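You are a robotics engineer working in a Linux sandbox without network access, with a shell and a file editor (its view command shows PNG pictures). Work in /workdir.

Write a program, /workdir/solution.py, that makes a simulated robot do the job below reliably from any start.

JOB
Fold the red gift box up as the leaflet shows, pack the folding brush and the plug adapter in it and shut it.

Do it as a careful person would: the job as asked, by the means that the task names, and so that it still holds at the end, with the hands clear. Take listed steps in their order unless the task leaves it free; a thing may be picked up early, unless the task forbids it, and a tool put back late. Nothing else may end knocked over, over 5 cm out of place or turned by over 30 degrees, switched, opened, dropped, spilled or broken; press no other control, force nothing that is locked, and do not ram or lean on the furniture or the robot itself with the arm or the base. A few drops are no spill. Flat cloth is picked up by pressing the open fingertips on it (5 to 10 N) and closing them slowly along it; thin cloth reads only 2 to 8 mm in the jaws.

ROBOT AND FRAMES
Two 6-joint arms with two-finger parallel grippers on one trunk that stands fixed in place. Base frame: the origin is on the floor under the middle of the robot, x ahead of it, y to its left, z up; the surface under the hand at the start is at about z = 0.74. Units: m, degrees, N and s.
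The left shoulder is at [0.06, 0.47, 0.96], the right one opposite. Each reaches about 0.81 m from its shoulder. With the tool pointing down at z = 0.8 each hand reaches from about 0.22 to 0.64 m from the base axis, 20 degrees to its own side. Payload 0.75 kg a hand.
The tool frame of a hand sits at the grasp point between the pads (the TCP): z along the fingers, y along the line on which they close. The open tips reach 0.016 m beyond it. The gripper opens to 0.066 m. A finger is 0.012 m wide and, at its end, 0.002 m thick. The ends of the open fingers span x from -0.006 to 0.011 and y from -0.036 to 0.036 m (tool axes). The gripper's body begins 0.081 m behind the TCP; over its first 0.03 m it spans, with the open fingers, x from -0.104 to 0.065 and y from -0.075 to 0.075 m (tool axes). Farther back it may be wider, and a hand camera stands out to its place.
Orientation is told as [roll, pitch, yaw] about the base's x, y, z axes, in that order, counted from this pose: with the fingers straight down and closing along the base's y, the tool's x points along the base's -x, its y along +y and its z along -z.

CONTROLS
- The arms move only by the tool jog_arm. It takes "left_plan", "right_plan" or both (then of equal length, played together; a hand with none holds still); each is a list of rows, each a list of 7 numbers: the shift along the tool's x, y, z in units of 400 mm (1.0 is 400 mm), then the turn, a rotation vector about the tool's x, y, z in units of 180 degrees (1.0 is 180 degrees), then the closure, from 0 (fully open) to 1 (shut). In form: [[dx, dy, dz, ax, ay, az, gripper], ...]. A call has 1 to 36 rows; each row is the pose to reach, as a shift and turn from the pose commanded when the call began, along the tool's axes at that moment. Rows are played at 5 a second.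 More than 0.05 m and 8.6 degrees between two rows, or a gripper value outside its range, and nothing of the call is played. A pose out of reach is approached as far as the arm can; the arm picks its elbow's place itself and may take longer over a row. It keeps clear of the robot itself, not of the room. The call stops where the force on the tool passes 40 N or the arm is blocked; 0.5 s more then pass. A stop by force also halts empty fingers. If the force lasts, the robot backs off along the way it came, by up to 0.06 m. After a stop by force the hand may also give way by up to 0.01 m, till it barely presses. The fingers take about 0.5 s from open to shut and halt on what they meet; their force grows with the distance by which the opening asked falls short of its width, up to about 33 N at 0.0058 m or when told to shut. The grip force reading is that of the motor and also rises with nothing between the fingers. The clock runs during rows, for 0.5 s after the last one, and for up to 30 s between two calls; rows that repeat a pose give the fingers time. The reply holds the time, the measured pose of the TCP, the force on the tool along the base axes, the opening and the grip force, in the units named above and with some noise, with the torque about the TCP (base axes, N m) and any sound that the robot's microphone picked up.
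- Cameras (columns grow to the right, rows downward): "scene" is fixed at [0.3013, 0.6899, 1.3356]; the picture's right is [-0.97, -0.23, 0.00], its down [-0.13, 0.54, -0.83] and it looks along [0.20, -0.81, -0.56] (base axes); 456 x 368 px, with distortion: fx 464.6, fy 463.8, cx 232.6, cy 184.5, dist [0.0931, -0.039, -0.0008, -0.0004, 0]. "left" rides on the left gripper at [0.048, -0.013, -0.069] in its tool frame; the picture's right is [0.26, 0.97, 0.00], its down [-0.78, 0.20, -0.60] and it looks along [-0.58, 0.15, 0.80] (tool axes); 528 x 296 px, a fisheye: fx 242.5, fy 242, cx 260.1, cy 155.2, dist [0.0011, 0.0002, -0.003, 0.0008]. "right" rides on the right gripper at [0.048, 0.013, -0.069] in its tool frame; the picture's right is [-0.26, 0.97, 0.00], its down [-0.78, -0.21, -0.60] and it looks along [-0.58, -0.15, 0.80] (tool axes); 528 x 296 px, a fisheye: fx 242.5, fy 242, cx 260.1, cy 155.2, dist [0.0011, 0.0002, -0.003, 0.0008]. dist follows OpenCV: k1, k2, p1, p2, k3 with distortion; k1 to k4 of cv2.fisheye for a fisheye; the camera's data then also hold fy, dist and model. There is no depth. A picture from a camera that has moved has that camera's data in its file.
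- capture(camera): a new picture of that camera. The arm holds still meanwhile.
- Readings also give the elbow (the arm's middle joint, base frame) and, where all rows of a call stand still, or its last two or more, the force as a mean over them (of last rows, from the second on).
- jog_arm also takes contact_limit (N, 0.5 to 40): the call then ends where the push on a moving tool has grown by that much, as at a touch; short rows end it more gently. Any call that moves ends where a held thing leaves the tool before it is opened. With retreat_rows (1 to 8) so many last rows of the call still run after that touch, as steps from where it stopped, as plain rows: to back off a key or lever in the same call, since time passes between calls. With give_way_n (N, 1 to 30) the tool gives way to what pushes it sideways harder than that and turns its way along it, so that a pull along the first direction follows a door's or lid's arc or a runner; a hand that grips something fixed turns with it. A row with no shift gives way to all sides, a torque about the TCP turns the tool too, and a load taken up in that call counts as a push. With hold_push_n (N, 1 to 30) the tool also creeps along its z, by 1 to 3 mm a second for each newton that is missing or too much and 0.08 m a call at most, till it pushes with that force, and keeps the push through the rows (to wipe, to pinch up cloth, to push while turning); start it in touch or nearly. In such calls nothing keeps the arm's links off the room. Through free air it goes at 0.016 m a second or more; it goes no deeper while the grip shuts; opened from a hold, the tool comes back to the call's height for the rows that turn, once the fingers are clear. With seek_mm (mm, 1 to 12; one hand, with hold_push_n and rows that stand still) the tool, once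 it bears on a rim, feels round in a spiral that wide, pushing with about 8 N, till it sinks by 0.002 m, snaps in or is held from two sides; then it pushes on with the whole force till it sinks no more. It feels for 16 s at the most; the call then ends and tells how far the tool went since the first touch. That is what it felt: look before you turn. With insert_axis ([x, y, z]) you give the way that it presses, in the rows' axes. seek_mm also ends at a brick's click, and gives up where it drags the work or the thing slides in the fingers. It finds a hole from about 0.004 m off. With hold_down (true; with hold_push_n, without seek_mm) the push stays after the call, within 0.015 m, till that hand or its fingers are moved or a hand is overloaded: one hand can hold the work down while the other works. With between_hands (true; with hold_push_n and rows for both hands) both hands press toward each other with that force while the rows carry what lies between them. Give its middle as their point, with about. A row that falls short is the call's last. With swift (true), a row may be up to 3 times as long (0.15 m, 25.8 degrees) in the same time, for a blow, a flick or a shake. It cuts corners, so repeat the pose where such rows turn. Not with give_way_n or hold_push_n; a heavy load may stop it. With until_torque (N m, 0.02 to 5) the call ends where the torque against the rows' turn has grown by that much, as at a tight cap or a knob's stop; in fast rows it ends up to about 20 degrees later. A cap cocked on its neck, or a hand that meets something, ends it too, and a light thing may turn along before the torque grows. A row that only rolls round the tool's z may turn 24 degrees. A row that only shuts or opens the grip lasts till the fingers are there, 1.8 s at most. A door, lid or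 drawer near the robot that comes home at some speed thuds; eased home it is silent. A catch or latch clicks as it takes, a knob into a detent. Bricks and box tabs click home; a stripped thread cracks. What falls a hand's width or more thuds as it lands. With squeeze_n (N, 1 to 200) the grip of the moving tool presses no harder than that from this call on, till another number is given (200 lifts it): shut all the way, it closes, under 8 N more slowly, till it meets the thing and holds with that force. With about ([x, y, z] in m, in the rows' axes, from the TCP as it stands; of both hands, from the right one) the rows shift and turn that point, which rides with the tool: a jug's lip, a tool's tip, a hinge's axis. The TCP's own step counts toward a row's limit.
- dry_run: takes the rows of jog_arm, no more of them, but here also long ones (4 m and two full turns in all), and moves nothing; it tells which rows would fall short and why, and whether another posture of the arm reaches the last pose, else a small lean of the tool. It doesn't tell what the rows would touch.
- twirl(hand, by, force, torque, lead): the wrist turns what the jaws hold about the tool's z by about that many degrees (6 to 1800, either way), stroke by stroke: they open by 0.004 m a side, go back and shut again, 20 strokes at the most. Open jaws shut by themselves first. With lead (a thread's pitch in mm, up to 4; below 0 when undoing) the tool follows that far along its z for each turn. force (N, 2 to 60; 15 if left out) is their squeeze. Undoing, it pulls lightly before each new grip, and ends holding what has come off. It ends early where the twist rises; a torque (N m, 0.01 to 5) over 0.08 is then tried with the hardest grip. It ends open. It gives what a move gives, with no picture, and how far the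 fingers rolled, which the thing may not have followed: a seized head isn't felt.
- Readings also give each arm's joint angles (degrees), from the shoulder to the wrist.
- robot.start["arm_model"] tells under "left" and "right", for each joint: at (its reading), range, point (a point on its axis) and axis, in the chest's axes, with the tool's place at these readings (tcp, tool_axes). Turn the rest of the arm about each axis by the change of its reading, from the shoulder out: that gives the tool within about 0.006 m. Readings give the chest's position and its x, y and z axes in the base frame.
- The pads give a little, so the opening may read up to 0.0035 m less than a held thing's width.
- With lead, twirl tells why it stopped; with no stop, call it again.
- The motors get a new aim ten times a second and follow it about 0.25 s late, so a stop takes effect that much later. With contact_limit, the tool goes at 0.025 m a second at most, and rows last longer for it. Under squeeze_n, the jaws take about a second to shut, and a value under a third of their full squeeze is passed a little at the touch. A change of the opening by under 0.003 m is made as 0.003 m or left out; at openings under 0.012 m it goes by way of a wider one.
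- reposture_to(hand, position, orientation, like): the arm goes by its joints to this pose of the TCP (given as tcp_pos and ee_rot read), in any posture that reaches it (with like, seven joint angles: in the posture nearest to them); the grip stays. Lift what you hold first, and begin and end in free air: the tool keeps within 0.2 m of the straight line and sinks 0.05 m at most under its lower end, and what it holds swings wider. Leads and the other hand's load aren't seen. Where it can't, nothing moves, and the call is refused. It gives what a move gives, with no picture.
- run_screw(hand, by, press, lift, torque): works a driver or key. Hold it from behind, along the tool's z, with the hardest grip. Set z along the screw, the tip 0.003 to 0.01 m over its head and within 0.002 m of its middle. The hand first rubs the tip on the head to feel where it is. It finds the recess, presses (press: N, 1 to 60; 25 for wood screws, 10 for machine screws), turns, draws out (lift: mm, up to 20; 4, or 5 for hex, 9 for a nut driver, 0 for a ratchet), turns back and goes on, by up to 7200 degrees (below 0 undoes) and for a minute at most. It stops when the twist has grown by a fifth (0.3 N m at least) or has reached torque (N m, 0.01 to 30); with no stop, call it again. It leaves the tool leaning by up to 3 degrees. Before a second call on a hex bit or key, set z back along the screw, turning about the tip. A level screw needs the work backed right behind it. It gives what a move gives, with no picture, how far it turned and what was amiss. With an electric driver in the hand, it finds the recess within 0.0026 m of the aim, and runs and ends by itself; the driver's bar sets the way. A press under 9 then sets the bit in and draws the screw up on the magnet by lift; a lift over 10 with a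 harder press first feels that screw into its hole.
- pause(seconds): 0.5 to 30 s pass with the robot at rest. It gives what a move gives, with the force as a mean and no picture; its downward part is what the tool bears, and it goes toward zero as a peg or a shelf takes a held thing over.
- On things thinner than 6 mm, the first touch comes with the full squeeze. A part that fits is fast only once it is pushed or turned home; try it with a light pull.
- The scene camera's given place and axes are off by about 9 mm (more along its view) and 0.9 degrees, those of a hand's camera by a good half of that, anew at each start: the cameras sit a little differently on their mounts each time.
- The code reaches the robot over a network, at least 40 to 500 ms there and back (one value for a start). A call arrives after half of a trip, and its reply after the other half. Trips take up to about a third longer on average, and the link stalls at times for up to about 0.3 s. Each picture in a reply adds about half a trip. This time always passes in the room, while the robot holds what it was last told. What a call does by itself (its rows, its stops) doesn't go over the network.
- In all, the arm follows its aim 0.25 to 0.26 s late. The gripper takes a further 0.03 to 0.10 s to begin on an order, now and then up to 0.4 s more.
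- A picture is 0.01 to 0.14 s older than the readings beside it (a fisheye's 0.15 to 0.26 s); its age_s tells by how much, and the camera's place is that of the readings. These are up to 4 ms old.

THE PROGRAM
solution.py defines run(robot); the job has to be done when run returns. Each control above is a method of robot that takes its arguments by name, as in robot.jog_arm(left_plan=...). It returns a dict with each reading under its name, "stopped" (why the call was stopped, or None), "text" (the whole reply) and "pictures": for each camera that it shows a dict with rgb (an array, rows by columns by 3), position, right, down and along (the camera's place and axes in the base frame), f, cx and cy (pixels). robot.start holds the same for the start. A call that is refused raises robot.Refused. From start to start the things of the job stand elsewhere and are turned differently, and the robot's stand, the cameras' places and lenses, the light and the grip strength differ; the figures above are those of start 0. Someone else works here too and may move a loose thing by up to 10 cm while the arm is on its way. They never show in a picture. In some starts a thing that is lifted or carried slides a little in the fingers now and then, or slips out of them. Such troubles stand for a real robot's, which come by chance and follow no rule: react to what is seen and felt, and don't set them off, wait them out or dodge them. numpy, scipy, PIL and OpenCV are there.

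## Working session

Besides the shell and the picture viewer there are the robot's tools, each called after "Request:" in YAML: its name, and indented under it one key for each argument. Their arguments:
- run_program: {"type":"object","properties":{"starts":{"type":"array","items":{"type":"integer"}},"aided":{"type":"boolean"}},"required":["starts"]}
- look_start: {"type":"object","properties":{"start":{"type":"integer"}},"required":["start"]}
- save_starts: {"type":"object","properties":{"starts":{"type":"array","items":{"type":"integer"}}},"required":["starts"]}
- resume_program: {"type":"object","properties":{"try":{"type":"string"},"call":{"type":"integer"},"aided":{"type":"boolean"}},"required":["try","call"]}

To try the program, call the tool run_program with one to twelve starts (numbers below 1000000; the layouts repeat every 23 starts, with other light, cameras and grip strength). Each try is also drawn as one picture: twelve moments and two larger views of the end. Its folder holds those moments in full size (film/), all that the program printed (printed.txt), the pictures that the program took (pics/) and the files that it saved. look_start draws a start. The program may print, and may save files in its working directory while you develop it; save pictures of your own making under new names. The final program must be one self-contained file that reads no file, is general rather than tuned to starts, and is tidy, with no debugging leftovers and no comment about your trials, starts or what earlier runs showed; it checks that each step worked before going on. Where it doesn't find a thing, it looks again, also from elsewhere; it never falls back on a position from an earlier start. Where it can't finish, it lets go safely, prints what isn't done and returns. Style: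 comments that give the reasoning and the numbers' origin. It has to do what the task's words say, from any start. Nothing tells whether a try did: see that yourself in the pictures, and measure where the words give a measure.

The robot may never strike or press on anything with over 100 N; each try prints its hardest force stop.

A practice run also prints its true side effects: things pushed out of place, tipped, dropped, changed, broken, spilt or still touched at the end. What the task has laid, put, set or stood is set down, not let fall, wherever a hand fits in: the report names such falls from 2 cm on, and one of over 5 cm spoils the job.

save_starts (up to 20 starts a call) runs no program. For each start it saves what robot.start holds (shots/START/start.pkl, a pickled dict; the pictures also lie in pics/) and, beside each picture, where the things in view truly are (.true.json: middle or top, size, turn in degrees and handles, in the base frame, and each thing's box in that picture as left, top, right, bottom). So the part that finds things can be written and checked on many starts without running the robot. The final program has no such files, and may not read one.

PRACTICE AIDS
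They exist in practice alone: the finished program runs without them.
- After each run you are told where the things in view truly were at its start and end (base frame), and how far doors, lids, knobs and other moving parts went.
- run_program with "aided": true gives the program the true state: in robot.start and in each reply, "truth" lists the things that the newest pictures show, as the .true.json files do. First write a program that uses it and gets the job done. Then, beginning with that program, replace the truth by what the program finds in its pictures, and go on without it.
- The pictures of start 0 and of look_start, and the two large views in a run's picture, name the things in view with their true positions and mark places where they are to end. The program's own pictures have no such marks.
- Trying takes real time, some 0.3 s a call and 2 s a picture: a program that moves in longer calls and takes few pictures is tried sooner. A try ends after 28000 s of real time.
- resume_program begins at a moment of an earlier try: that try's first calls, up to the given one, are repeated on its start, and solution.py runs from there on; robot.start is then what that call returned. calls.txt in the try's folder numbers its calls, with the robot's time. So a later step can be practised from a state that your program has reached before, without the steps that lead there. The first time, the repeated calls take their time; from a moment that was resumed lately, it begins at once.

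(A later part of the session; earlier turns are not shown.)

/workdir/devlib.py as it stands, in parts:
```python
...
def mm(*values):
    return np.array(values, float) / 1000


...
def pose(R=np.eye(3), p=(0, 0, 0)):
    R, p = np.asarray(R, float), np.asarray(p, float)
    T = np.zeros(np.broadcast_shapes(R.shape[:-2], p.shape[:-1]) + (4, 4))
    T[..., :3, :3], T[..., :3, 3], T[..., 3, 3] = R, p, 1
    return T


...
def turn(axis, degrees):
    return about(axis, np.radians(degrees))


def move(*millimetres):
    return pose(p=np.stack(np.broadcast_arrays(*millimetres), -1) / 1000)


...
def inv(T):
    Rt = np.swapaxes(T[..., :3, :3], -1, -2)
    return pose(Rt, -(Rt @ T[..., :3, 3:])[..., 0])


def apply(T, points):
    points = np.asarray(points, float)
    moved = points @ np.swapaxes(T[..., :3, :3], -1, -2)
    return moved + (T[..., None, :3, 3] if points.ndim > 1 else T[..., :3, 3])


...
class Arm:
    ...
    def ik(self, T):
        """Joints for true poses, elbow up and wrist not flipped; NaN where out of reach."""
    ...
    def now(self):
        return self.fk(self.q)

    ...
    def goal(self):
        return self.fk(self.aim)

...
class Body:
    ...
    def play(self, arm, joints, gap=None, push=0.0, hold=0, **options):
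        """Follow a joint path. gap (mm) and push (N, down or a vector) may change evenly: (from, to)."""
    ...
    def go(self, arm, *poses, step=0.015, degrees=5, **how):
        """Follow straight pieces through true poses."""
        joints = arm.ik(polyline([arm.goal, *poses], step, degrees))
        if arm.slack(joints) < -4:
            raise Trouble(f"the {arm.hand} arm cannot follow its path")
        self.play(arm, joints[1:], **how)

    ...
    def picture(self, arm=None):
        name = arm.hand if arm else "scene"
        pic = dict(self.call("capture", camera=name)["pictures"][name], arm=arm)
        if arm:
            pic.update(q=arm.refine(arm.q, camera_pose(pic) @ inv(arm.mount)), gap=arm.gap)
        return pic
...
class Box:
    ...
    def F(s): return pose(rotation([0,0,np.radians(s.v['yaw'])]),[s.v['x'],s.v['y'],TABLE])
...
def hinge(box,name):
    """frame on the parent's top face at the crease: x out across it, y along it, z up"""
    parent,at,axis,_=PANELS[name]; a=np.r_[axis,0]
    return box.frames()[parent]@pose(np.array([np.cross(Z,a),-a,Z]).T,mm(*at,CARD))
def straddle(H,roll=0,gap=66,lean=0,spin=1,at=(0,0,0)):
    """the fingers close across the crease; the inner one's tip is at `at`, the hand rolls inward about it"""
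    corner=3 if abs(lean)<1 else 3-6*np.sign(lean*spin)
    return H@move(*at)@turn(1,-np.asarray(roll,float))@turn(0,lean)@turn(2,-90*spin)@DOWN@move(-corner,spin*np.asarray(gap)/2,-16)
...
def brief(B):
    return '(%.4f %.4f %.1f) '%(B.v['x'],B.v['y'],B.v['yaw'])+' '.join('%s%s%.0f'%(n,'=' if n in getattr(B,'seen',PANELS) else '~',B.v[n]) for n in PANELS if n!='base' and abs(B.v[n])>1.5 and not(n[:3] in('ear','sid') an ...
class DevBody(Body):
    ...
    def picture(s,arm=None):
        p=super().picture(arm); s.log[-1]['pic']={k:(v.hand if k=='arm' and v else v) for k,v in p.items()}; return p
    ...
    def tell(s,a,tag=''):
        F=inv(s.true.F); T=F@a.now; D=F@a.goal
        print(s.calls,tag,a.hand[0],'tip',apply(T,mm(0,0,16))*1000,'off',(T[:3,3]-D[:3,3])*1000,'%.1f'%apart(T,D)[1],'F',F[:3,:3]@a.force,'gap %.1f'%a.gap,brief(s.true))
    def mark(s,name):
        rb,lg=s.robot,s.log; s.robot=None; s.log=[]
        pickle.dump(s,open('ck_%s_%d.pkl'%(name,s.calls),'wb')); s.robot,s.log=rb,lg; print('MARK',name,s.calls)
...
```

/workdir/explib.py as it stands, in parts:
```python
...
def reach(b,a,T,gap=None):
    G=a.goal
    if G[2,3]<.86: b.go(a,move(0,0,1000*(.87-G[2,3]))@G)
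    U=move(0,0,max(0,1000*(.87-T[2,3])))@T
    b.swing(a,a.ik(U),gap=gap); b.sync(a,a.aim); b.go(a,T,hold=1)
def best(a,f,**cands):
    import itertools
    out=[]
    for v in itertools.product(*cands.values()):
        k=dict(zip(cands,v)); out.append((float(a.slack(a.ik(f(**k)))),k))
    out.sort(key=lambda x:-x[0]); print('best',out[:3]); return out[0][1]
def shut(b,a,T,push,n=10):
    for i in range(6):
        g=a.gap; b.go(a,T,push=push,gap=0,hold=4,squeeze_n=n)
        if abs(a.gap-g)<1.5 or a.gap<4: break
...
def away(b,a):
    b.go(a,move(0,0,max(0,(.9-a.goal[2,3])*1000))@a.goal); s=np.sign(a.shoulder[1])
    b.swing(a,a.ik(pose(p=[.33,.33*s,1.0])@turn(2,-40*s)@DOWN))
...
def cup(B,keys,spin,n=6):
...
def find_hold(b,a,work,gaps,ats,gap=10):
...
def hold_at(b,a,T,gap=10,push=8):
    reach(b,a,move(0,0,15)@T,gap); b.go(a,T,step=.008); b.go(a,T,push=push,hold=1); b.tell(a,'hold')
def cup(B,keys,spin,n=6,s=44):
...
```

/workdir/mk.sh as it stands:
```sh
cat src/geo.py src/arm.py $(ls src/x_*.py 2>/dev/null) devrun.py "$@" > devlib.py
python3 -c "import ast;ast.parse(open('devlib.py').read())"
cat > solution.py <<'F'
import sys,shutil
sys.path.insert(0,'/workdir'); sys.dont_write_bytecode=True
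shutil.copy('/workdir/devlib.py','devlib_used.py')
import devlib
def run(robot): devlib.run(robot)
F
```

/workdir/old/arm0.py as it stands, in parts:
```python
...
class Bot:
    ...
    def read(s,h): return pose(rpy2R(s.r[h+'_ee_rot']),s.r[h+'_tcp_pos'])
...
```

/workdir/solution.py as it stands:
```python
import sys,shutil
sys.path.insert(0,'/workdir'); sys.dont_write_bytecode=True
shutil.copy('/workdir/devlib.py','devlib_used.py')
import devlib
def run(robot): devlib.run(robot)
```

Request:
resume_program:
  try: "030_start8"
  call: 272
  aided: true

```text
start 8: the program ran to its end; ended at 640 s after 2 calls; force stops 0; side effects: gift box front is still touched; gift box inner is still touched; picture: runs/032_start8/film.png
truly, at the start (base frame, m): red gift box middle [0.355, -0.144, 0.741], turned 2.0 degrees; folding brush middle [0.575, -0.019, 0.75], turned 47.0 degrees; red gift box inside top [0.355, -0.142, 0.743], turned 2.0 degrees; plug adapter middle [0.59, -0.214, 0.751], turned -128.0 degrees; red gift box lid middle [0.348, 0.041, 0.741], turned to -0.0 degrees (shut 90.0, open 0.0); red gift box back wall middle [0.352, -0.049, 0.741], turned to -0.0 degrees (shut 90.0, open 0.0); red gift box lid flap middle [0.344, 0.126, 0.741], turned to -0.0 degrees (shut 90.0, open 0.0); red gift box right lid wing middle [0.456, 0.049, 0.741], turned to 0.0 degrees (shut 90.0, open 0.0); red gift box left lid wing middle [0.24, 0.04, 0.741], turned to 0.0 degrees (shut 90.0, open 0.0); red gift box right back ear middle [0.472, -0.047, 0.741], turned to 0.0 degrees (shut 90.0, open 0.0); red gift box left back ear middle [0.232, -0.056, 0.741], turned to 0.0 degrees (shut 90.0, open 0.0); short finger middle [0.465, 0.195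, 0.76], turned -90.0 degrees; red gift box inner wall middle [0.362, -0.302, 0.741], turned to -0.0 degrees (shut 90.0, open 0.0); red gift box wall top middle [0.361, -0.271, 0.741], turned to -0.0 degrees (shut 90.0, open 0.0); red gift box front wall middle [0.359, -0.239, 0.741], turned to -0.0 degrees (shut 90.0, open 0.0); red gift box right side middle [0.475, -0.139, 0.741], turned to -0.0 degrees (shut 90.0, open 0.0)
truly, at the end (base frame, m): red gift box middle [0.334, -0.086, 0.741], turned -1.0 degrees; folding brush middle [0.577, -0.019, 0.75], turned 49.0 degrees; red gift box inside top [0.334, -0.085, 0.743], turned -1.0 degrees; plug adapter middle [0.59, -0.214, 0.751], turned -128.0 degrees; red gift box inner wall middle [0.334, -0.145, 0.774], turned to 120.9 degrees (shut 90.0, open 0.0); red gift box front wall middle [0.334, -0.153, 0.77], turned to 90.4 degrees (shut 90.0, open 0.0); red gift box wall top middle [0.334, -0.15, 0.8], turned to 55.4 degrees (shut 90.0, open 0.0); red gift box right front ear middle [0.396, -0.15, 0.77], turned to 90.0 degrees (shut 90.0, open 0.0); red gift box left front ear middle [0.271, -0.149, 0.77], turned to 90.0 degrees (shut 90.0, open 0.0); red gift box right side middle [0.426, -0.087, 0.77], turned to 89.2 degrees (shut 90.0, open 0.0); red gift box left side middle [0.242, -0.086, 0.77], turned to 89.2 degrees (shut 90.0, open 0.0); red gift box right back ear middle [0.398, -0.023, 0.77], turned to 87.5 degrees (shut 90.0, open 0.0); red gift box left back ear middle [0.272, -0.021, 0.77], turned to 85.9 degrees (shut 90.0, open 0.0); red gift box back wall middle [0.335, 0.009, 0.741], turned to -0.0 degrees (shut 90.0, open 0.0); red gift box lid middle [0.336, 0.099, 0.741], turned to -0.0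 degrees (shut 90.0, open 0.0); red gift box left lid wing middle [0.228, 0.103, 0.742], turned to 0.6 degrees (shut 90.0, open 0.0)
truly, parts that move: red gift box lid turns from 90 (shut) to 0 (open) degrees: -0 at the start, -0 to -0 on the way, -0 at the end; red gift box back wall turns from 90 (shut) to 0 (open) degrees: -0 at the start, -0.8 to -0 on the way, -0 at the end; red gift box lid flap turns from 90 (shut) to 0 (open) degrees: -0 at the start, -0 to -0 on the way, -0 at the end; red gift box right lid wing turns from 90 (shut) to 0 (open) degrees: 0 at the start, 0 to 0.5 on the way, 0.5 at the end; red gift box left lid wing turns from 90 (shut) to 0 (open) degrees: 0 at the start, 0 to 0.6 on the way, 0.6 at the end; red gift box right back ear turns from 90 (shut) to 0 (open) degrees: 0 at the start, 0 to 87.5 on the way, 87.5 at the end; red gift box left back ear turns from 90 (shut) to 0 (open) degrees: 0 at the start, 0 to 85.9 on the way, 85.9 at the end; red gift box inner wall turns from 90 (shut) to 0 (open) degrees: -0 at the start, -0 to 121.3 on the way, 120.9 at the end
(0.3334 -0.0817 -0.4) front=90 rim=59 inner=120 UP0,1
[(np.float64(4.041481018066406), array(9.3), -70, 30, -20, 180), (np.float64(1.8387502665697062), array(10.2), -70, 30, -20, 270), (np.float64(-2.382549285888672), array(27.1), -70, 30, -40, 180), (np.float64(-2.4602508544921875), array(24.9), -70, 30, -40, 90), (np.float64(-3.0546627044677734), array(26.9), -70, 30, -40, 270)]
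273 loose r tip [  4.  -63.5  17.1] off [ 0.9 -0.1  0.7] 0.2 F [-0.1  0.2  4.6] gap 11.5 (0.3324 -0.0845 -0.4) front=90 rim=54 inner=121
Traceback (most recent call last):
  File "/workdir/devlib.py", line 519, in run
    try: body(b,robot.start['time_s']>0.5)
         ~~~~^^^^^^^^^^^^^^^^^^^^^^^^^^^^^
  File "/workdir/devlib.py", line 654, in body
    reach(b,L,move(0,0,15)@T,4); b.go(L,T,step=.008); b.tell(L,'touch')
    ~~~~~^^^^^^^^^^^^^^^^^^^^^^
  File "/workdir/devlib.py", line 531, in reach
    b.swing(a,a.ik(U),gap=gap); b.sync(a,a.aim); b.go(a,T,hold=1)
    ~~~~~~~^^^^^^^^^^^^^^^^^^^
  File "/workdir/devlib.py", line 316, in swing
    self.play(arm, np.vstack([dense[keep[1:]], q]), **how)
    ~~~~~~~~~^^^^^^^^^^^^^^^^^^^^^^^^^^^^^^^^^^^^^^^^^^^^^
  File "/workdir/devlib.py", line 299, in play
    raise Trouble(f"the {arm.hand} arm was stopped: {reply['stopped']}")
devlib.Trouble: the left arm was stopped: None
```

```bash
cd /workdir; cp runs/029_start8/ck_earsB_217.pkl resume.pkl; cat >> explib.py <<'E'
def ratchet_rim(b,a,top=50):
    name='rim'; L=63.5; along=0
    k=best(a,lambda **k:straddle(hinge(b.true,name),np.linspace(-3,top,8),at=(-4,along,0),**k),spin=(1,-1))
    H=hinge(b.true,name)
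    def P(roll,gap,out=0,up=0): return straddle(H,roll,gap,at=(out,along,up),**k)
    reach(b,a,P(-7,66,3,30),66)
    b.go(a,P(-7,66,3,5),step=.008); b.go(a,P(-7,66,3,5),push=3,hold=1); b.tell(a,'down')
    b.go(a,P(-7,66,-6,5),push=3,step=.003,hold=1); b.tell(a,'slid')
    b.go(a,P(-2.6,66,-6,0),push=3,step=.003,degrees=1.5); b.go(a,a.goal,push=14,hold=1); b.tell(a,'press')
    H=H@move(-4,0,0)
    for stroke in range(4):
        r=-2.6 if stroke==0 else 0
        shut(b,a,P(r,(L,L-10,20,10)[stroke],(-1,1.5,1.5,1.5)[stroke]),14 if stroke==0 else 10,8 if stroke==0 else 10); b.tell(a,'grip'); g=a.gap
        if g<10: return k
        b.go(a,*[P(t,g,-1 if stroke==0 else 1.5) for t in np.linspace(0,top,10)],push=10,hold=25); b.tell(a,'rolled')
        b.go(a,P(top,66,1.5),push=8,gap=66,hold=3)
        b.go(a,*[P(t,66,0) for t in np.linspace(top,0,10)],push=8); b.tell(a,'back')
E
cat > exp2.py <<'E'
def body(b,resumed):
    L,R=b.arms
    b.go(R,move(0,0,100)@R.goal)
    k=ratchet_rim(b,R); b.mark('rimpinch')
    B=b.true; G=R.now; H=hinge(B,'front')@move(0,0,-1.5); p=apply(inv(H),apply(G,mm(3,0,16)))
    def P(f):
        tip=apply(H@turn(1,-f),p); T=H@turn(1,-f*0.12)@inv(H)@G; T[:3,3]+=tip-apply(T,mm(3,0,16)); return T
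    Th=find_hold(b,L,np.array([P(f) for f in (0,30,60,75,92)]+[move(0,0,70)@P(60)]),3,[(x,y) for x in(-30,0,30) for y in (10,25)])
    hold_at(b,L,Th)
    b.go(R,*[P(f) for f in np.linspace(0,90,22)],hold=25); b.tell(R,'raised')
    b.go(R,*[P(f) for f in np.linspace(90,60,8)]); b.go(R,R.goal,gap=50,hold=5,squeeze_n=200); b.go(R,move(0,0,75)@R.goal); b.tell(R,'off'); b.picture(); b.mark('front')
E
sh mk.sh explib.py exp2.py
```

```text
(no output)
```

Request:
resume_program:
  try: "029_start8"
  call: 217
  aided: true

```text
start 8: the program ran to its end; ended at 603 s after 36 calls; force stops 0; side effects: gift box is still touched; picture: runs/033_start8/film.png
truly, at the start (base frame, m): red gift box middle [0.355, -0.144, 0.741], turned 2.0 degrees; folding brush middle [0.575, -0.019, 0.75], turned 47.0 degrees; red gift box inside top [0.355, -0.142, 0.743], turned 2.0 degrees; plug adapter middle [0.59, -0.214, 0.751], turned -128.0 degrees; red gift box lid middle [0.348, 0.041, 0.741], turned to -0.0 degrees (shut 90.0, open 0.0); red gift box back wall middle [0.352, -0.049, 0.741], turned to -0.0 degrees (shut 90.0, open 0.0); red gift box lid flap middle [0.344, 0.126, 0.741], turned to -0.0 degrees (shut 90.0, open 0.0); red gift box right lid wing middle [0.456, 0.049, 0.741], turned to 0.0 degrees (shut 90.0, open 0.0); red gift box left lid wing middle [0.24, 0.04, 0.741], turned to 0.0 degrees (shut 90.0, open 0.0); red gift box right back ear middle [0.472, -0.047, 0.741], turned to 0.0 degrees (shut 90.0, open 0.0); red gift box left back ear middle [0.232, -0.056, 0.741], turned to 0.0 degrees (shut 90.0, open 0.0); short finger middle [0.465, 0.195, 0.76], turned -90.0 degrees; red gift box inner wall middle [0.362, -0.302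, 0.741], turned to -0.0 degrees (shut 90.0, open 0.0); red gift box wall top middle [0.361, -0.271, 0.741], turned to -0.0 degrees (shut 90.0, open 0.0); red gift box front wall middle [0.359, -0.239, 0.741], turned to -0.0 degrees (shut 90.0, open 0.0); red gift box right side middle [0.475, -0.139, 0.741], turned to -0.0 degrees (shut 90.0, open 0.0)
truly, at the end (base frame, m): red gift box middle [0.333, -0.072, 0.741], turned -1.0 degrees; folding brush middle [0.577, -0.019, 0.75], turned 49.0 degrees; red gift box inside top [0.333, -0.07, 0.743], turned -1.0 degrees; plug adapter middle [0.59, -0.214, 0.751], turned -128.0 degrees; red gift box back wall middle [0.334, 0.023, 0.741], turned to 0.0 degrees (shut 90.0, open 0.0); red gift box inner wall middle [0.331, -0.182, 0.819], turned to 29.4 degrees (shut 90.0, open 0.0); red gift box left back ear middle [0.27, -0.005, 0.771], turned to 83.0 degrees (shut 90.0, open 0.0); red gift box right back ear middle [0.397, -0.009, 0.771], turned to 87.8 degrees (shut 90.0, open 0.0); red gift box left side middle [0.24, -0.071, 0.77], turned to 88.0 degrees (shut 90.0, open 0.0); red gift box right side middle [0.425, -0.073, 0.77], turned to 87.8 degrees (shut 90.0, open 0.0); red gift box wall top middle [0.331, -0.177, 0.788], turned to 4.9 degrees (shut 90.0, open 0.0); red gift box left front ear middle [0.269, -0.136, 0.771], turned to 87.7 degrees (shut 90.0, open 0.0); red gift box front wall middle [0.331, -0.157, 0.764], turned to 50.1 degrees (shut 90.0, open 0.0); red gift box right front ear middle [0.395, -0.137, 0.771], turned to 88.6 degrees (shut 90.0, open 0.0); red gift box lid middle [0.335, 0.113, 0.741], turned to -0.0 degrees (shut 90.0, open 0.0); red gift box left lid wing middle [0.227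, 0.117, 0.742], turned to 0.7 degrees (shut 90.0, open 0.0)
truly, parts that move: red gift box lid turns from 90 (shut) to 0 (open) degrees: -0 at the start, -0 to -0 on the way, -0 at the end; red gift box back wall turns from 90 (shut) to 0 (open) degrees: -0 at the start, -0 to 0.1 on the way, 0 at the end; red gift box lid flap turns from 90 (shut) to 0 (open) degrees: -0 at the start, -0 to 0.1 on the way, 0 at the end; red gift box right lid wing turns from 90 (shut) to 0 (open) degrees: 0 at the start, 0 to 0.5 on the way, 0.5 at the end; red gift box left lid wing turns from 90 (shut) to 0 (open) degrees: 0 at the start, 0 to 0.7 on the way, 0.7 at the end; red gift box right back ear turns from 90 (shut) to 0 (open) degrees: 0 at the start, 0 to 88 on the way, 87.8 at the end; red gift box left back ear turns from 90 (shut) to 0 (open) degrees: 0 at the start, 0 to 87.3 on the way, 83 at the end; red gift box inner wall turns from 90 (shut) to 0 (open) degrees: -0 at the start, -0 to 74.5 on the way, 29.4 at the end
best [(23.62114061557167, {'spin': -1}), (23.048921867315105, {'spin': 1})]
223 down r tip [   1.7 -158.7    4.8] off [-1.3  0.5  0.8] 0.2 F [-0.6 -1.1 10.5] gap 65.5 (0.3298 -0.0783 -0.4) 
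224 slid r tip [   2.6 -158.2    4.3] off [-0.3 -7.7  0.3] 1.3 F [ -6.2 -10.4  14. ] gap 66.0 (0.3298 -0.0783 -0.4) 
226 press r tip [   2.8 -157.3    2. ] off [ 1.4 -2.7  0.5] 0.5 F [-4.4 -6.1 19.5] gap 65.0 (0.3303 -0.0743 -0.0) 
228 grip r tip [   2.7 -155.7    2.1] off [ 1.3 -1.4  0.5] 0.3 F [-2.2 -4.6 18.1] gap 61.7 (0.3303 -0.0743 -0.0) 
230 rolled r tip [   2.9 -145.3   26.1] off [ 2.  -1.7 -0.5] 0.4 F [-4.9 -9.5 18.3] gap 56.2 (0.3305 -0.0731 0.1) inner=43
232 back r tip [   2.5 -159.6    3.7] off [ 2.1 -0.7  0.7] 0.2 F [4.2 3.  2.8] gap 66.0 (0.3313 -0.0719 -0.0) inner=20
234 grip r tip [   2.7 -153.9    3.5] off [ 1.9 -1.1  0.5] 0.5 F [-0.8 -4.3 13.5] gap 53.3 (0.3313 -0.0733 -0.1) inner=20
236 rolled r tip [   2.3 -143.4   23.1] off [ 1.8  0.1 -0.3] 0.7 F [-4.1 -7.6 17.7] gap 47.0 (0.3314 -0.0729 -0.0) inner=71
238 back r tip [   3.1 -160.     3.6] off [2.3 0.5 0.6] 0.2 F [4.5 3.8 3.2] gap 66.0 (0.3322 -0.0703 -0.4) inner=38
242 grip r tip [   2.9 -130.7    3.8] off [1.4 6.3 0.8] 0.7 F [ 0.5  1.2 11.7] gap 4.8 (0.3323 -0.0722 -0.8) inner=74
MARK rimpinch 242
holds [(11, 4, 56, (0, 25), 25, -90, 180), (10, 2, 56, (0, 25), 25, -70, 180), (10, 2, 56, (-30, 10), 25, -90, 180), (10, 1, 56, (0, 25), 25, -110, 180), (10, 1, 30, (0, 10), 35, -90, 180), (10, 3, 30, (0, 25), 35, -90, 180)]
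247 hold l tip [-2.5 22.1  3.5] off [-2.5 -0.3 -0.8] 0.5 F [-4.3  5.4 11.3] gap 10.3 (0.3323 -0.0723 -0.8) inner=74 earBL=83
249 raised r tip [  3.  -66.6  67.1] off [ 0.3 -2.1  1.4] 0.5 F [-4.9 -8.2  4.3] gap 2.9 (0.3325 -0.0721 -0.7) front=90 inner=14 earBL=83
252 off r tip [  3.3 -97.1 132.8] off [ 0.7 -0.5 -0.4] 0.4 F [ 1.2 -0.4 -4.3] gap 50.4 (0.3325 -0.0723 -0.7) front=50 inner=29 earBL=83
MARK front 253
```

```bash
cd /workdir; python3 - <<'E'
s=open('explib.py').read()
a=s.index("    reach(b,a,P(-7,66,3,30),66)"); z=s.index("    for stroke in range(4):",a)
s=s[:a]+'''    reach(b,a,P(-7,66,3,30),66)
    b.go(a,P(-7,66,3,5),step=.008,hold=1); b.tell(a,'down')
    b.go(a,P(-7,66,-10,5),push=-4*H[:3,0],step=.003,hold=1); b.tell(a,'slid')
    d=apply(inv(H),a.now[:3,3])-apply(inv(H),P(-7,66,-2.5,5)[:3,3]); H=H@pose(p=[d[0],0,0]); print(d*1000)
    b.go(a,P(-7,66,-2.5,5),hold=1); b.tell(a,'eased')
    b.go(a,P(-2.6,66,-2.5,0),push=3,step=.003,degrees=1.5); b.go(a,a.goal,push=14,hold=1); b.tell(a,'press')
'''+s[z:]
s=s.replace("(-1,1.5,1.5,1.5)[stroke]","(-1,0,0,0)[stroke]").replace("P(t,g,-1 if stroke==0 else 1.5)","P(t,g,-1)").replace("b.go(a,P(top,66,1.5),push=8,gap=66,hold=3)\n        b.go(a,*[P(t,66,0) for t in np.linspace(top,0,10)],push=8); b.tell(a,'back')\n","b.go(a,P(top,66,-1),push=8,gap=66,hold=3)\n        b.go(a,*[P(t,66,-3) for t in np.linspace(top,0,10)],push=8); b.tell(a,'back')\n")
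open('explib.py','w').write(s)
E
tail -22 explib.py; sh mk.sh explib.py exp2.py
```

```text
    b.go(a,*[P(s,**k) for s in np.linspace(s0,135,10)]); b.tell(a,'135')
    n=(H@turn(1,-goal))[:3,2]
    b.go(a,P(goal,**k),push=push*n,step=.003,hold=30); b.tell(a,'pressed')
    b.go(a,*[P(s,**k) for s in np.linspace(135,75,8)]); b.go(a,move(0,0,30)@a.goal); b.tell(a,'off')
def ratchet_rim(b,a,top=50):
    name='rim'; L=63.5; along=0
    k=best(a,lambda **k:straddle(hinge(b.true,name),np.linspace(-3,top,8),at=(-4,along,0),**k),spin=(1,-1))
    H=hinge(b.true,name)
    def P(roll,gap,out=0,up=0): return straddle(H,roll,gap,at=(out,along,up),**k)
    reach(b,a,P(-7,66,3,30),66)
    b.go(a,P(-7,66,3,5),step=.008,hold=1); b.tell(a,'down')
    b.go(a,P(-7,66,-10,5),push=-4*H[:3,0],step=.003,hold=1); b.tell(a,'slid')
    d=apply(inv(H),a.now[:3,3])-apply(inv(H),P(-7,66,-2.5,5)[:3,3]); H=H@pose(p=[d[0],0,0]); print(d*1000)
    b.go(a,P(-7,66,-2.5,5),hold=1); b.tell(a,'eased')
    b.go(a,P(-2.6,66,-2.5,0),push=3,step=.003,degrees=1.5); b.go(a,a.goal,push=14,hold=1); b.tell(a,'press')
    for stroke in range(4):
        r=-2.6 if stroke==0 else 0
        shut(b,a,P(r,(L,L-10,20,10)[stroke],(-1,0,0,0)[stroke]),14 if stroke==0 else 10,8 if stroke==0 else 10); b.tell(a,'grip'); g=a.gap
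        if g<10: return k
        b.go(a,*[P(t,g,-1) for t in np.linspace(0,top,10)],push=10,hold=25); b.tell(a,'rolled')
        b.go(a,P(top,66,-1),push=8,gap=66,hold=3)
        b.go(a,*[P(t,66,-3) for t in np.linspace(top,0,10)],push=8); b.tell(a,'back')
```

Request:
resume_program:
  try: "029_start8"
  call: 217
  aided: true

```text
start 8: the program ran to its end; ended at 617 s after 41 calls; force stops 0; side effects: gift box is still touched; picture: runs/034_start8/film.png
truly, at the start (base frame, m): red gift box middle [0.355, -0.144, 0.741], turned 2.0 degrees; folding brush middle [0.575, -0.019, 0.75], turned 47.0 degrees; red gift box inside top [0.355, -0.142, 0.743], turned 2.0 degrees; plug adapter middle [0.59, -0.214, 0.751], turned -128.0 degrees; red gift box lid middle [0.348, 0.041, 0.741], turned to -0.0 degrees (shut 90.0, open 0.0); red gift box back wall middle [0.352, -0.049, 0.741], turned to -0.0 degrees (shut 90.0, open 0.0); red gift box lid flap middle [0.344, 0.126, 0.741], turned to -0.0 degrees (shut 90.0, open 0.0); red gift box right lid wing middle [0.456, 0.049, 0.741], turned to 0.0 degrees (shut 90.0, open 0.0); red gift box left lid wing middle [0.24, 0.04, 0.741], turned to 0.0 degrees (shut 90.0, open 0.0); red gift box right back ear middle [0.472, -0.047, 0.741], turned to 0.0 degrees (shut 90.0, open 0.0); red gift box left back ear middle [0.232, -0.056, 0.741], turned to 0.0 degrees (shut 90.0, open 0.0); short finger middle [0.465, 0.195, 0.76], turned -90.0 degrees; red gift box inner wall middle [0.362, -0.302, 0.741], turned to -0.0 degrees (shut 90.0, open 0.0); red gift box wall top middle [0.361, -0.271, 0.741], turned to -0.0 degrees (shut 90.0, open 0.0); red gift box front wall middle [0.359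, -0.239, 0.741], turned to -0.0 degrees (shut 90.0, open 0.0); red gift box right side middle [0.475, -0.139, 0.741], turned to -0.0 degrees (shut 90.0, open 0.0)
truly, at the end (base frame, m): red gift box middle [0.335, -0.059, 0.741], turned -1.0 degrees; folding brush middle [0.577, -0.019, 0.75], turned 49.0 degrees; red gift box inside top [0.335, -0.057, 0.743], turned -1.0 degrees; plug adapter middle [0.59, -0.214, 0.751], turned -128.0 degrees; red gift box right back ear middle [0.399, 0.005, 0.771], turned to 87.7 degrees (shut 90.0, open 0.0); red gift box inner wall middle [0.334, -0.166, 0.819], turned to 7.2 degrees (shut 90.0, open 0.0); red gift box right side middle [0.428, -0.06, 0.77], turned to 87.7 degrees (shut 90.0, open 0.0); red gift box back wall middle [0.336, 0.036, 0.741], turned to 0.0 degrees (shut 90.0, open 0.0); red gift box right front ear middle [0.397, -0.124, 0.771], turned to 88.6 degrees (shut 90.0, open 0.0); red gift box wall top middle [0.334, -0.164, 0.788], turned to 30.5 degrees (shut 90.0, open 0.0); red gift box left back ear middle [0.272, 0.007, 0.771], turned to 87.0 degrees (shut 90.0, open 0.0); red gift box front wall middle [0.334, -0.144, 0.763], turned to 48.9 degrees (shut 90.0, open 0.0); red gift box left side middle [0.242, -0.058, 0.77], turned to 87.6 degrees (shut 90.0, open 0.0); red gift box left front ear middle [0.271, -0.122, 0.771], turned to 87.7 degrees (shut 90.0, open 0.0); red gift box lid middle [0.337, 0.126, 0.742], turned to -0.0 degrees (shut 90.0, open 0.0); red gift box right lid wing middle [0.445, 0.128, 0.742], turned to 0.5 degrees (shut 90.0, open 0.0)
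truly, parts that move: red gift box lid turns from 90 (shut) to 0 (open) degrees: -0 at the start, -0 to -0 on the way, -0 at the end; red gift box back wall turns from 90 (shut) to 0 (open) degrees: -0 at the start, -0 to 0.1 on the way, 0 at the end; red gift box lid flap turns from 90 (shut) to 0 (open) degrees: -0 at the start, -0 to 0.1 on the way, 0 at the end; red gift box right lid wing turns from 90 (shut) to 0 (open) degrees: 0 at the start, 0 to 0.5 on the way, 0.5 at the end; red gift box left lid wing turns from 90 (shut) to 0 (open) degrees: 0 at the start, 0 to 0.7 on the way, 0.7 at the end; red gift box right back ear turns from 90 (shut) to 0 (open) degrees: 0 at the start, 0 to 88 on the way, 87.7 at the end; red gift box left back ear turns from 90 (shut) to 0 (open) degrees: 0 at the start, 0 to 87.3 on the way, 87 at the end; red gift box inner wall turns from 90 (shut) to 0 (open) degrees: -0 at the start, -1.3 to 23 on the way, 7.2 at the end
best [(23.62114061557167, {'spin': -1}), (23.048921867315105, {'spin': 1})]
222 down r tip [   3.  -158.8    5.2] off [-0.   0.4  1.2] 0.2 F [1.6 0.8 3.7] gap 65.5 (0.3298 -0.0783 -0.4) 
223 slid r tip [   2.5 -154.4    5.6] off [-1.8  8.   1.6] 1.1 F [-3.4 -3.6  2.5] gap 65.5 (0.3292 -0.0620 -0.6) 
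[-15.5  -1.7   1.6]
224 eased r tip [   2.9 -154.6    5. ] off [-1.1  0.1  1. ] 0.2 F [-4.4 -4.9  5.3] gap 65.5 (0.3292 -0.0618 -0.5) 
226 press r tip [   2.9 -154.3    1.7] off [-1.1  0.7  0.2] 0.1 F [-3.2 -2.  17.5] gap 65.5 (0.3292 -0.0618 -0.5) 
227 grip r tip [   2.9 -154.2    1.7] off [-1.   1.   0.2] 0.1 F [-1.6 -0.8 14.8] gap 65.0 (0.3292 -0.0618 -0.5) 
229 rolled r tip [   3.2 -145.2   26.9] off [ 0.1  0.9 -0.9] 0.7 F [-5.3 -8.9 16.7] gap 58.1 (0.3294 -0.0600 -0.3) inner=14
231 back r tip [   2.9 -159.6    3.7] off [ 1.2 -0.2  0.7] 0.3 F [3.2 3.1 3.1] gap 66.0 (0.3302 -0.0570 -0.0) 
233 grip r tip [   3.3 -155.     3.7] off [ 1.2 -0.9  0.7] 0.4 F [-1.1 -3.4 13.2] gap 56.9 (0.3298 -0.0590 -0.0) 
235 rolled r tip [   3.1 -143.6   25.6] off [1.3 1.  1. ] 0.9 F [-5.5 -9.  19.6] gap 55.2 (0.3301 -0.0589 -0.0) inner=18
237 back r tip [   1.7 -158.4    3.7] off [0.6 0.8 0.7] 0.2 F [3.3 4.3 3.6] gap 66.0 (0.3298 -0.0571 0.3) inner=5
239 grip r tip [   1.8 -150.5    3.9] off [ 2.7 -5.8  0.9] 0.8 F [-1.5 -6.8 17.2] gap 52.3 (0.3327 -0.0518 0.1) inner=5
241 rolled r tip [   1.3 -141.    22.9] off [0.8 4.9 0.1] 1.1 F [-3.7 -5.6 17.5] gap 47.3 (0.3331 -0.0560 -0.6) inner=23
243 back r tip [  -0.7 -158.2    3.6] off [-0.5  2.7  0.6] 0.2 F [3.5 5.5 1.3] gap 66.0 (0.3327 -0.0553 -0.2) inner=9
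247 grip r tip [  -0.5 -127.4    3.7] off [0.6 4.8 0.7] 0.5 F [-1.  -0.1  8.5] gap 5.0 (0.3347 -0.0590 -0.6) inner=20
MARK rimpinch 247
holds [(9, 5, 80, (30, 25), 15, -110, 180), (8, 4, 56, (0, 25), 25, -90, 180), (8, 2, 56, (-30, 10), 25, -90, 180), (8, -7, 56, (30, 25), 25, -70, 180), (7, 1, 56, (30, 10), 25, -90, 180), (7, 7, 56, (0, 10), 25, -90, 180)]
252 hold l tip [27.4 22.4  3.1] off [-1.6 -0.2 -0.6] 0.4 F [ 2.1 -3.7 12.7] gap 10.3 (0.3347 -0.0592 -0.7) inner=19
254 raised r tip [ -0.3 -68.8  61.6] off [ 0.3 -4.2 -0.9] 0.9 F [-4.5 -8.4  0.9] gap 2.9 (0.3348 -0.0589 -0.7) front=88 inner=4
257 off r tip [  0.1 -95.8 130. ] off [ 0.6 -0.7 -0.4] 0.3 F [-0.9 -1.  -3. ] gap 49.7 (0.3348 -0.0589 -0.7) front=49 inner=7
MARK front 258
```

```bash
cd /workdir; cp runs/034_start8/ck_front_258.pkl resume.pkl; cat > exp2.py <<'E'
def body(b,resumed):
    L,R=b.arms
    b.picture(R); B=b.true; k=dict(spin=-1); print(brief(B))
    keys=[(39,30,7,28,30),(80,40,7,28,20),(82,66,10,28,10),(84,83,15,25,4),(86,90,25,18,3),(88,95,40,10,3),(89,95,60,0,3),(89,95,78,0,3),(90,90,90,0,3)]
    T,g=cup(B,keys[:1]*2,**k); b.go(R,move(0,-20,45)@T[0],gap=g[0]); b.go(R,move(0,-10,0)@T[0])
    for j in range(len(keys)-1):
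        T,g=cup(B,keys[j:j+2],n=6,**k); b.play(R,R.ik(T),gap=g,hold=2); b.tell(R,str(keys[j+1]))
        if j==2: b.picture(); b.go(L,L.goal@move(0,0,-40)); away(b,L)
    shut(b,R,R.goal,0,20); b.tell(R,'squeezed'); b.mark('squeezed')
    b.go(R,R.goal,gap=64,hold=6,squeeze_n=200); b.go(R,move(0,0,110)@R.goal); b.tell(R,'off'); b.picture(R); b.picture(); b.mark('rolled')
E
sh mk.sh explib.py exp2.py
```

```text
(no output)
```

Request:
resume_program:
  try: "034_start8"
  call: 258
  aided: true

```text
start 8: the program ran to its end; ended at 657 s after 20 calls; force stops 0; side effects: none; picture: runs/035_start8/film.png
truly, at the start (base frame, m): red gift box middle [0.355, -0.144, 0.741], turned 2.0 degrees; folding brush middle [0.575, -0.019, 0.75], turned 47.0 degrees; red gift box inside top [0.355, -0.142, 0.743], turned 2.0 degrees; plug adapter middle [0.59, -0.214, 0.751], turned -128.0 degrees; red gift box lid middle [0.348, 0.041, 0.741], turned to -0.0 degrees (shut 90.0, open 0.0); red gift box back wall middle [0.352, -0.049, 0.741], turned to -0.0 degrees (shut 90.0, open 0.0); red gift box lid flap middle [0.344, 0.126, 0.741], turned to -0.0 degrees (shut 90.0, open 0.0); red gift box right lid wing middle [0.456, 0.049, 0.741], turned to 0.0 degrees (shut 90.0, open 0.0); red gift box left lid wing middle [0.24, 0.04, 0.741], turned to 0.0 degrees (shut 90.0, open 0.0); red gift box right back ear middle [0.472, -0.047, 0.741], turned to 0.0 degrees (shut 90.0, open 0.0); red gift box left back ear middle [0.232, -0.056, 0.741], turned to 0.0 degrees (shut 90.0, open 0.0); short finger middle [0.465, 0.195, 0.76], turned -90.0 degrees; red gift box inner wall middle [0.362, -0.302, 0.741], turned to -0.0 degrees (shut 90.0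, open 0.0); red gift box wall top middle [0.361, -0.271, 0.741], turned to -0.0 degrees (shut 90.0, open 0.0); red gift box front wall middle [0.359, -0.239, 0.741], turned to -0.0 degrees (shut 90.0, open 0.0); red gift box right side middle [0.475, -0.139, 0.741], turned to -0.0 degrees (shut 90.0, open 0.0)
truly, at the end (base frame, m): red gift box middle [0.333, -0.055, 0.742], turned 0.0 degrees; folding brush middle [0.577, -0.019, 0.75], turned 49.0 degrees; red gift box inside top [0.333, -0.053, 0.743], turned 0.0 degrees; plug adapter middle [0.59, -0.214, 0.751], turned -128.0 degrees; red gift box inner wall middle [0.332, -0.131, 0.807], turned to 41.6 degrees (shut 90.0, open 0.0); red gift box wall top middle [0.332, -0.156, 0.789], turned to 56.0 degrees (shut 90.0, open 0.0); red gift box front wall middle [0.332, -0.139, 0.764], turned to 50.9 degrees (shut 90.0, open 0.0); red gift box right front ear middle [0.395, -0.119, 0.77], turned to 88.6 degrees (shut 90.0, open 0.0); red gift box left front ear middle [0.27, -0.119, 0.771], turned to 87.7 degrees (shut 90.0, open 0.0); red gift box right side middle [0.425, -0.055, 0.77], turned to 89.1 degrees (shut 90.0, open 0.0); red gift box left side middle [0.241, -0.054, 0.77], turned to 88.9 degrees (shut 90.0, open 0.0); red gift box right back ear middle [0.396, 0.009, 0.77], turned to 87.5 degrees (shut 90.0, open 0.0); red gift box left back ear middle [0.271, 0.011, 0.771], turned to 86.9 degrees (shut 90.0, open 0.0); red gift box back wall middle [0.334, 0.041, 0.742], turned to -0.0 degrees (shut 90.0, open 0.0); red gift box lid flap middle [0.335, 0.216, 0.742], turned to 0.0 degrees (shut 90.0, open 0.0); long finger middle [0.465, 0.245, 0.766], turned -90.0 degrees
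truly, parts that move: red gift box lid turns from 90 (shut) to 0 (open) degrees: -0 at the start, -0 to -0 on the way, 0 at the end; red gift box back wall turns from 90 (shut) to 0 (open) degrees: -0 at the start, -0 to 0.2 on the way, -0 at the end; red gift box lid flap turns from 90 (shut) to 0 (open) degrees: -0 at the start, -0 to 0.1 on the way, 0 at the end; red gift box right lid wing turns from 90 (shut) to 0 (open) degrees: 0 at the start, 0 to 0.5 on the way, 0.5 at the end; red gift box left lid wing turns from 90 (shut) to 0 (open) degrees: 0 at the start, 0 to 0.7 on the way, 0.7 at the end; red gift box right back ear turns from 90 (shut) to 0 (open) degrees: 0 at the start, 0 to 88 on the way, 87.5 at the end; red gift box left back ear turns from 90 (shut) to 0 (open) degrees: 0 at the start, 0 to 87.3 on the way, 86.9 at the end; red gift box inner wall turns from 90 (shut) to 0 (open) degrees: -0 at the start, -1.3 to 77.1 on the way, 41.6 at the end
(0.3348 -0.0589 -0.6) front=49 rim=30 inner=7
262 (80, 40, 7, 28, 20) r tip [  4.3 -76.1  85.7] off [ 1.2 -1.9  0.1] 0.4 F [-3.4 -4.5  0.8] gap 59.5 (0.3348 -0.0590 -0.7) front=79 rim=39 inner=11
263 (82, 66, 10, 28, 10) r tip [  4.5 -55.4  66.7] off [1.3 1.  2.2] 0.3 F [-3.4 -3.9  3.9] gap 62.6 (0.3348 -0.0590 -0.7) front=85 rim=56 inner=17
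264 (84, 83, 15, 25, 4) r tip [  4.5 -47.1  50.4] off [1.3 1.3 3.2] 0.4 F [-3.5 -3.9  3.6] gap 60.0 (0.3348 -0.0590 -0.7) front=88 rim=72 inner=20
269 (86, 90, 25, 18, 3) r tip [  4.4 -45.2  39. ] off [1.4 1.7 2.7] 0.5 F [-3.6 -4.7  3.7] gap 54.0 (0.3350 -0.0594 -0.8) front=89 rim=89 inner=20 earFR=92 earFL=92
270 (88, 95, 40, 10, 3) r tip [  4.5 -48.4  30.1] off [2.1 3.  4.8] 0.9 F [-2.5 -4.1  5.6] gap 44.4 (0.3356 -0.0574 -0.7) front=88 rim=97 inner=30
271 (89, 95, 60, 0, 3) r tip [  4.6 -54.9  23.8] off [2.1 3.7 4.7] 1.2 F [-2.6 -3.4  4.5] gap 30.5 (0.3356 -0.0557 -0.7) front=89 rim=97 inner=52
272 (89, 95, 78, 0, 3) r tip [  4.5 -58.6  20.3] off [1.2 5.1 5.6] 1.1 F [3.6 5.6 0.7] gap 22.1 (0.3347 -0.0571 -0.7) front=89 rim=95 inner=66
273 (90, 90, 90, 0, 3) r tip [  4.5 -59.3  20.6] off [1.1 6.6 6.1] 1.1 F [2.6 5.7 0.5] gap 19.7 (0.3347 -0.0572 -0.7) front=89 rim=88 inner=76
274 squeezed r tip [  4.7 -59.8  20.8] off [1.7 5.6 6.3] 1.2 F [3.  5.9 0.5] gap 19.7 (0.3347 -0.0578 -0.5) front=89 rim=87 inner=77
MARK squeezed 274
276 off r tip [  5.  -69.1 123.9] off [-0.  -0.3 -0.6] 0.3 F [ 0.8 -0.4 -3.1] gap 64.6 (0.3326 -0.0546 -0.4) front=51 rim=56 inner=42
MARK rolled 278
```

```bash
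cd /workdir; cat > exp2.py <<'E'
def body(b,resumed):
    L,R=b.arms
    b.picture(R); B=b.true; k=dict(spin=-1); print(brief(B))
    keys=[(39,30,7,28,30),(80,40,7,28,20),(82,66,10,28,10),(84,83,15,25,4),(86,90,25,14,3),(88,95,35,0,3)]
    T,g=cup(B,keys[:1]*2,**k); b.go(R,move(0,-20,45)@T[0],gap=g[0]); b.go(R,move(0,-10,0)@T[0])
    for j in range(len(keys)-1):
        T,g=cup(B,keys[j:j+2],n=6,**k); b.play(R,R.ik(T),gap=g,hold=2); b.tell(R,str(keys[j+1]))
        print(apply(inv(B.F)@T[-1],mm(3,-g[-1]/2,16))*1000,g[-1])
        if j==2: b.go(L,L.goal@move(0,0,-40)); away(b,L)
    def Q(y,z,gap): return straddle(B.F@move(0,y,z)@turn(2,-90),0,gap,**k)
    b.go(R,Q(-25,6,45),gap=(g[-1],45),step=.004,push=2,hold=2); b.tell(R,'down'); b.mark('down')
    for gap in (35,25,18,13,10):
        b.go(R,Q(-68.5+gap,6,gap),gap=gap,step=.004,hold=3,squeeze_n=20); b.tell(R,'gap')
    shut(b,R,R.goal,0,20); b.tell(R,'squeezed'); b.mark('squeezed')
    b.go(R,R.goal,gap=14,hold=6,squeeze_n=200); b.tell(R,'eased')
    b.go(R,R.goal,gap=64,hold=6,squeeze_n=200); b.go(R,move(0,0,110)@R.goal); b.tell(R,'off'); b.picture(R); b.picture(); b.mark('rolled')
E
sh mk.sh explib.py exp2.py
```

```text
(no output)
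```

Request:
resume_program:
  try: "034_start8"
  call: 258
  aided: true

```text
start 8: the program ran to its end; ended at 666 s after 25 calls; force stops 0; side effects: none; picture: runs/036_start8/film.png
truly, at the start (base frame, m): red gift box middle [0.355, -0.144, 0.741], turned 2.0 degrees; folding brush middle [0.575, -0.019, 0.75], turned 47.0 degrees; red gift box inside top [0.355, -0.142, 0.743], turned 2.0 degrees; plug adapter middle [0.59, -0.214, 0.751], turned -128.0 degrees; red gift box lid middle [0.348, 0.041, 0.741], turned to -0.0 degrees (shut 90.0, open 0.0); red gift box back wall middle [0.352, -0.049, 0.741], turned to -0.0 degrees (shut 90.0, open 0.0); red gift box lid flap middle [0.344, 0.126, 0.741], turned to -0.0 degrees (shut 90.0, open 0.0); red gift box right lid wing middle [0.456, 0.049, 0.741], turned to 0.0 degrees (shut 90.0, open 0.0); red gift box left lid wing middle [0.24, 0.04, 0.741], turned to 0.0 degrees (shut 90.0, open 0.0); red gift box right back ear middle [0.472, -0.047, 0.741], turned to 0.0 degrees (shut 90.0, open 0.0); red gift box left back ear middle [0.232, -0.056, 0.741], turned to 0.0 degrees (shut 90.0, open 0.0); short finger middle [0.465, 0.195, 0.76], turned -90.0 degrees; red gift box inner wall middle [0.362, -0.302, 0.741], turned to -0.0 degrees (shut 90.0, open 0.0); red gift box wall top middle [0.361, -0.271, 0.741], turned to -0.0 degrees (shut 90.0, open 0.0); red gift box front wall middle [0.359, -0.239, 0.741], turned to -0.0 degrees (shut 90.0, open 0.0); red gift box right side middle [0.475, -0.139, 0.741], turned to -0.0 degrees (shut 90.0, open 0.0)
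truly, at the end (base frame, m): red gift box middle [0.333, -0.054, 0.742], turned -1.0 degrees; folding brush middle [0.577, -0.019, 0.75], turned 49.0 degrees; red gift box inside top [0.333, -0.053, 0.743], turned -1.0 degrees; plug adapter middle [0.59, -0.214, 0.751], turned -128.0 degrees; red gift box inner wall middle [0.332, -0.129, 0.8], turned to 67.6 degrees (shut 90.0, open 0.0); red gift box wall top middle [0.332, -0.156, 0.79], turned to 46.0 degrees (shut 90.0, open 0.0); red gift box front wall middle [0.332, -0.139, 0.764], turned to 51.3 degrees (shut 90.0, open 0.0); red gift box right front ear middle [0.395, -0.119, 0.77], turned to 88.5 degrees (shut 90.0, open 0.0); red gift box left front ear middle [0.269, -0.118, 0.771], turned to 87.7 degrees (shut 90.0, open 0.0); red gift box right side middle [0.425, -0.055, 0.77], turned to 89.0 degrees (shut 90.0, open 0.0); red gift box left side middle [0.24, -0.053, 0.77], turned to 88.8 degrees (shut 90.0, open 0.0); red gift box right back ear middle [0.396, 0.01, 0.771], turned to 87.2 degrees (shut 90.0, open 0.0); red gift box left back ear middle [0.271, 0.011, 0.771], turned to 86.6 degrees (shut 90.0, open 0.0); red gift box back wall middle [0.334, 0.041, 0.742], turned to -0.0 degrees (shut 90.0, open 0.0); red gift box lid flap middle [0.335, 0.216, 0.742], turned to -0.1 degrees (shut 90.0, open 0.0); red gift box lid middle [0.334, 0.131, 0.742], turned to 0.0 degrees (shut 90.0, open 0.0)
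truly, parts that move: red gift box lid turns from 90 (shut) to 0 (open) degrees: -0 at the start, -1.4 to -0 on the way, 0 at the end; red gift box back wall turns from 90 (shut) to 0 (open) degrees: -0 at the start, -2.1 to 0.1 on the way, -0 at the end; red gift box lid flap turns from 90 (shut) to 0 (open) degrees: -0 at the start, -0.1 to 0.1 on the way, -0.1 at the end; red gift box right lid wing turns from 90 (shut) to 0 (open) degrees: 0 at the start, 0 to 0.5 on the way, 0.5 at the end; red gift box left lid wing turns from 90 (shut) to 0 (open) degrees: 0 at the start, 0 to 0 on the way, 0 at the end; red gift box right back ear turns from 90 (shut) to 0 (open) degrees: 0 at the start, 0 to 87.7 on the way, 87.2 at the end; red gift box left back ear turns from 90 (shut) to 0 (open) degrees: 0 at the start, 0 to 87 on the way, 86.6 at the end; red gift box inner wall turns from 90 (shut) to 0 (open) degrees: -0 at the start, -0 to 121.3 on the way, 67.6 at the end
(0.3348 -0.0589 -0.6) front=49 rim=30 inner=7
262 (80, 40, 7, 28, 20) r tip [  3.8 -76.   85.5] off [ 0.7 -1.8 -0.1] 0.4 F [-3.6 -4.9  1.4] gap 59.5 (0.3348 -0.0590 -0.7) front=79 rim=39 inner=11
[   0.  -100.7   71.5] 60.097457532394984
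263 (82, 66, 10, 28, 10) r tip [  4.4 -55.6  66.7] off [1.2 0.9 2.2] 0.2 F [-3.9 -3.8  3.7] gap 62.6 (0.3348 -0.0590 -0.7) front=84 rim=57 inner=17
[  0.  -84.8  49.5] 64.0
264 (84, 83, 15, 25, 4) r tip [  4.2 -46.4  50. ] off [1.1 2.1 2.8] 0.4 F [-4.  -3.7  3.6] gap 60.0 (0.3348 -0.0589 -0.7) front=88 rim=72 inner=20
[  0.  -75.5  34.6] 59.468295164817995
268 (86, 90, 25, 14, 3) r tip [  3.7 -45.7  41. ] off [1.3 1.3 2.9] 0.5 F [-3.3 -4.4  3.2] gap 53.0 (0.3355 -0.0594 -0.6) front=89 rim=88 inner=20 earFR=92 earFL=92
[  0.  -73.1  31.7] 52.8138307838635
269 (88, 95, 35, 0, 3) r tip [  4.2 -46.7  36.6] off [2.  2.3 4.4] 0.8 F [-3.2 -5.2  4.9] gap 47.0 (0.3356 -0.0588 -0.5) front=89 rim=97 inner=24 earFL=91
[  0.  -72.1  32.2] 46.17162630563688
270 down r tip [  3.8 -47.2   7.2] off [ 1.  -0.1  1.2] 0.4 F [-2.6 -5.1  5.2] gap 45.1 (0.3352 -0.0594 -0.7) front=90 rim=97 inner=40
MARK down 270
271 gap r tip [  3.8 -49.3   6.4] off [0.6 0.8 0.4] 0.6 F [ 3.7  6.3 -2.7] gap 39.6 (0.3343 -0.0598 -0.2) front=88 rim=96 inner=48 back=-2 UP4,4
272 gap r tip [  3.3 -49.5   6.5] off [-1.   0.6  0.5] 0.4 F [ 3.5  6.  -3.3] gap 39.4 (0.3333 -0.0648 -0.3) front=88 rim=95 inner=50 back=-2 UP4,4
273 gap r tip [  3.7 -49.8   6.5] off [-0.3  0.2  0.5] 0.3 F [ 3.7  6.1 -3.4] gap 39.1 (0.3338 -0.0684 -0.6) front=88 rim=94 inner=51 back=-2 UP4,4
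274 gap r tip [  3.7 -49.5   6.5] off [-0.6  1.7  0.5] 0.4 F [ 4.   6.4 -2.8] gap 38.9 (0.3336 -0.0697 -0.7) front=88 rim=93 inner=52 back=-2 UP4,4
275 gap r tip [  4.  -51.1   6.7] off [-0.5 -0.9  0.7] 0.4 F [ 1.8  3.3 -2.7] gap 37.0 (0.3332 -0.0724 -0.6) front=88 rim=84 inner=63 back=-2 UP4,4
278 squeezed r tip [  3.9 -55.3   6.9] off [-0.4 -1.   0.9] 0.3 F [ 1.6  3.1 -0.1] gap 27.6 (0.3333 -0.0681 -0.5) front=88 rim=55 inner=103 back=-2 UP5,4
MARK squeezed 278
279 eased r tip [  3.9 -56.7   7.1] off [ 0.5 -0.9  1.1] 0.4 F [ 2.4  3.3 -0.1] gap 23.8 (0.3342 -0.0666 -0.5) front=90 rim=39 inner=121 back=-2 UP5,4
281 off r tip [  6.4 -69.5 115.5] off [ 1.3 -1.4 -0.5] 0.3 F [-0.6  0.4 -2.7] gap 63.8 (0.3327 -0.0544 -0.5) front=51 rim=46 inner=68
MARK rolled 283
```

```bash
cd /workdir; cat > exp2.py <<'E'
def body(b,resumed):
    L,R=b.arms
    b.picture(R); B=b.true; k=dict(spin=-1); print(brief(B))
    keys=[(39,30,7,28,30),(80,40,7,28,20),(82,66,10,28,10),(84,83,15,25,4),(86,90,25,14,3),(88,95,35,0,3),(88,95,50,0,4),(88,95,64,0,4)]
    T,g=cup(B,keys[:1]*2,**k); b.go(R,move(0,-20,45)@T[0],gap=g[0]); b.go(R,move(0,-10,0)@T[0])
    for j in range(len(keys)-1):
        T,g=cup(B,keys[j:j+2],n=6,s=(44,44,44,45,47,49,50)[j],**k); b.play(R,R.ik(T),gap=g,hold=2,push=3*(j>1)); b.tell(R,str(keys[j+1]))
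        print(apply(inv(B.F)@T[-1],mm(3,g[-1]/2,16))*1000,g[-1])
        if j==2: b.go(L,L.goal@move(0,0,-40)); away(b,L)
    def Q(y,z,gap): return straddle(B.F@move(0,y,z)@turn(2,-90),0,gap,**k)
    b.go(R,Q(-41,6,31),gap=31,step=.003,push=3,hold=2); b.tell(R,'down'); b.mark('down')
    for gap in (25,20,16,12.5):
        b.go(R,Q(-69.5+gap,6,gap),gap=gap,step=.004,hold=3); b.tell(R,'gap')
    shut(b,R,R.goal,0,12); b.tell(R,'squeezed'); b.mark('squeezed')
    b.go(R,R.goal,gap=14,hold=6,squeeze_n=200); b.tell(R,'eased')
    b.go(R,R.goal,gap=64,hold=6,squeeze_n=200); b.go(R,move(0,0,110)@R.goal); b.tell(R,'off'); b.picture(R); b.picture(); b.mark('rolled')
E
sh mk.sh explib.py exp2.py
```

```text
(no output)
```

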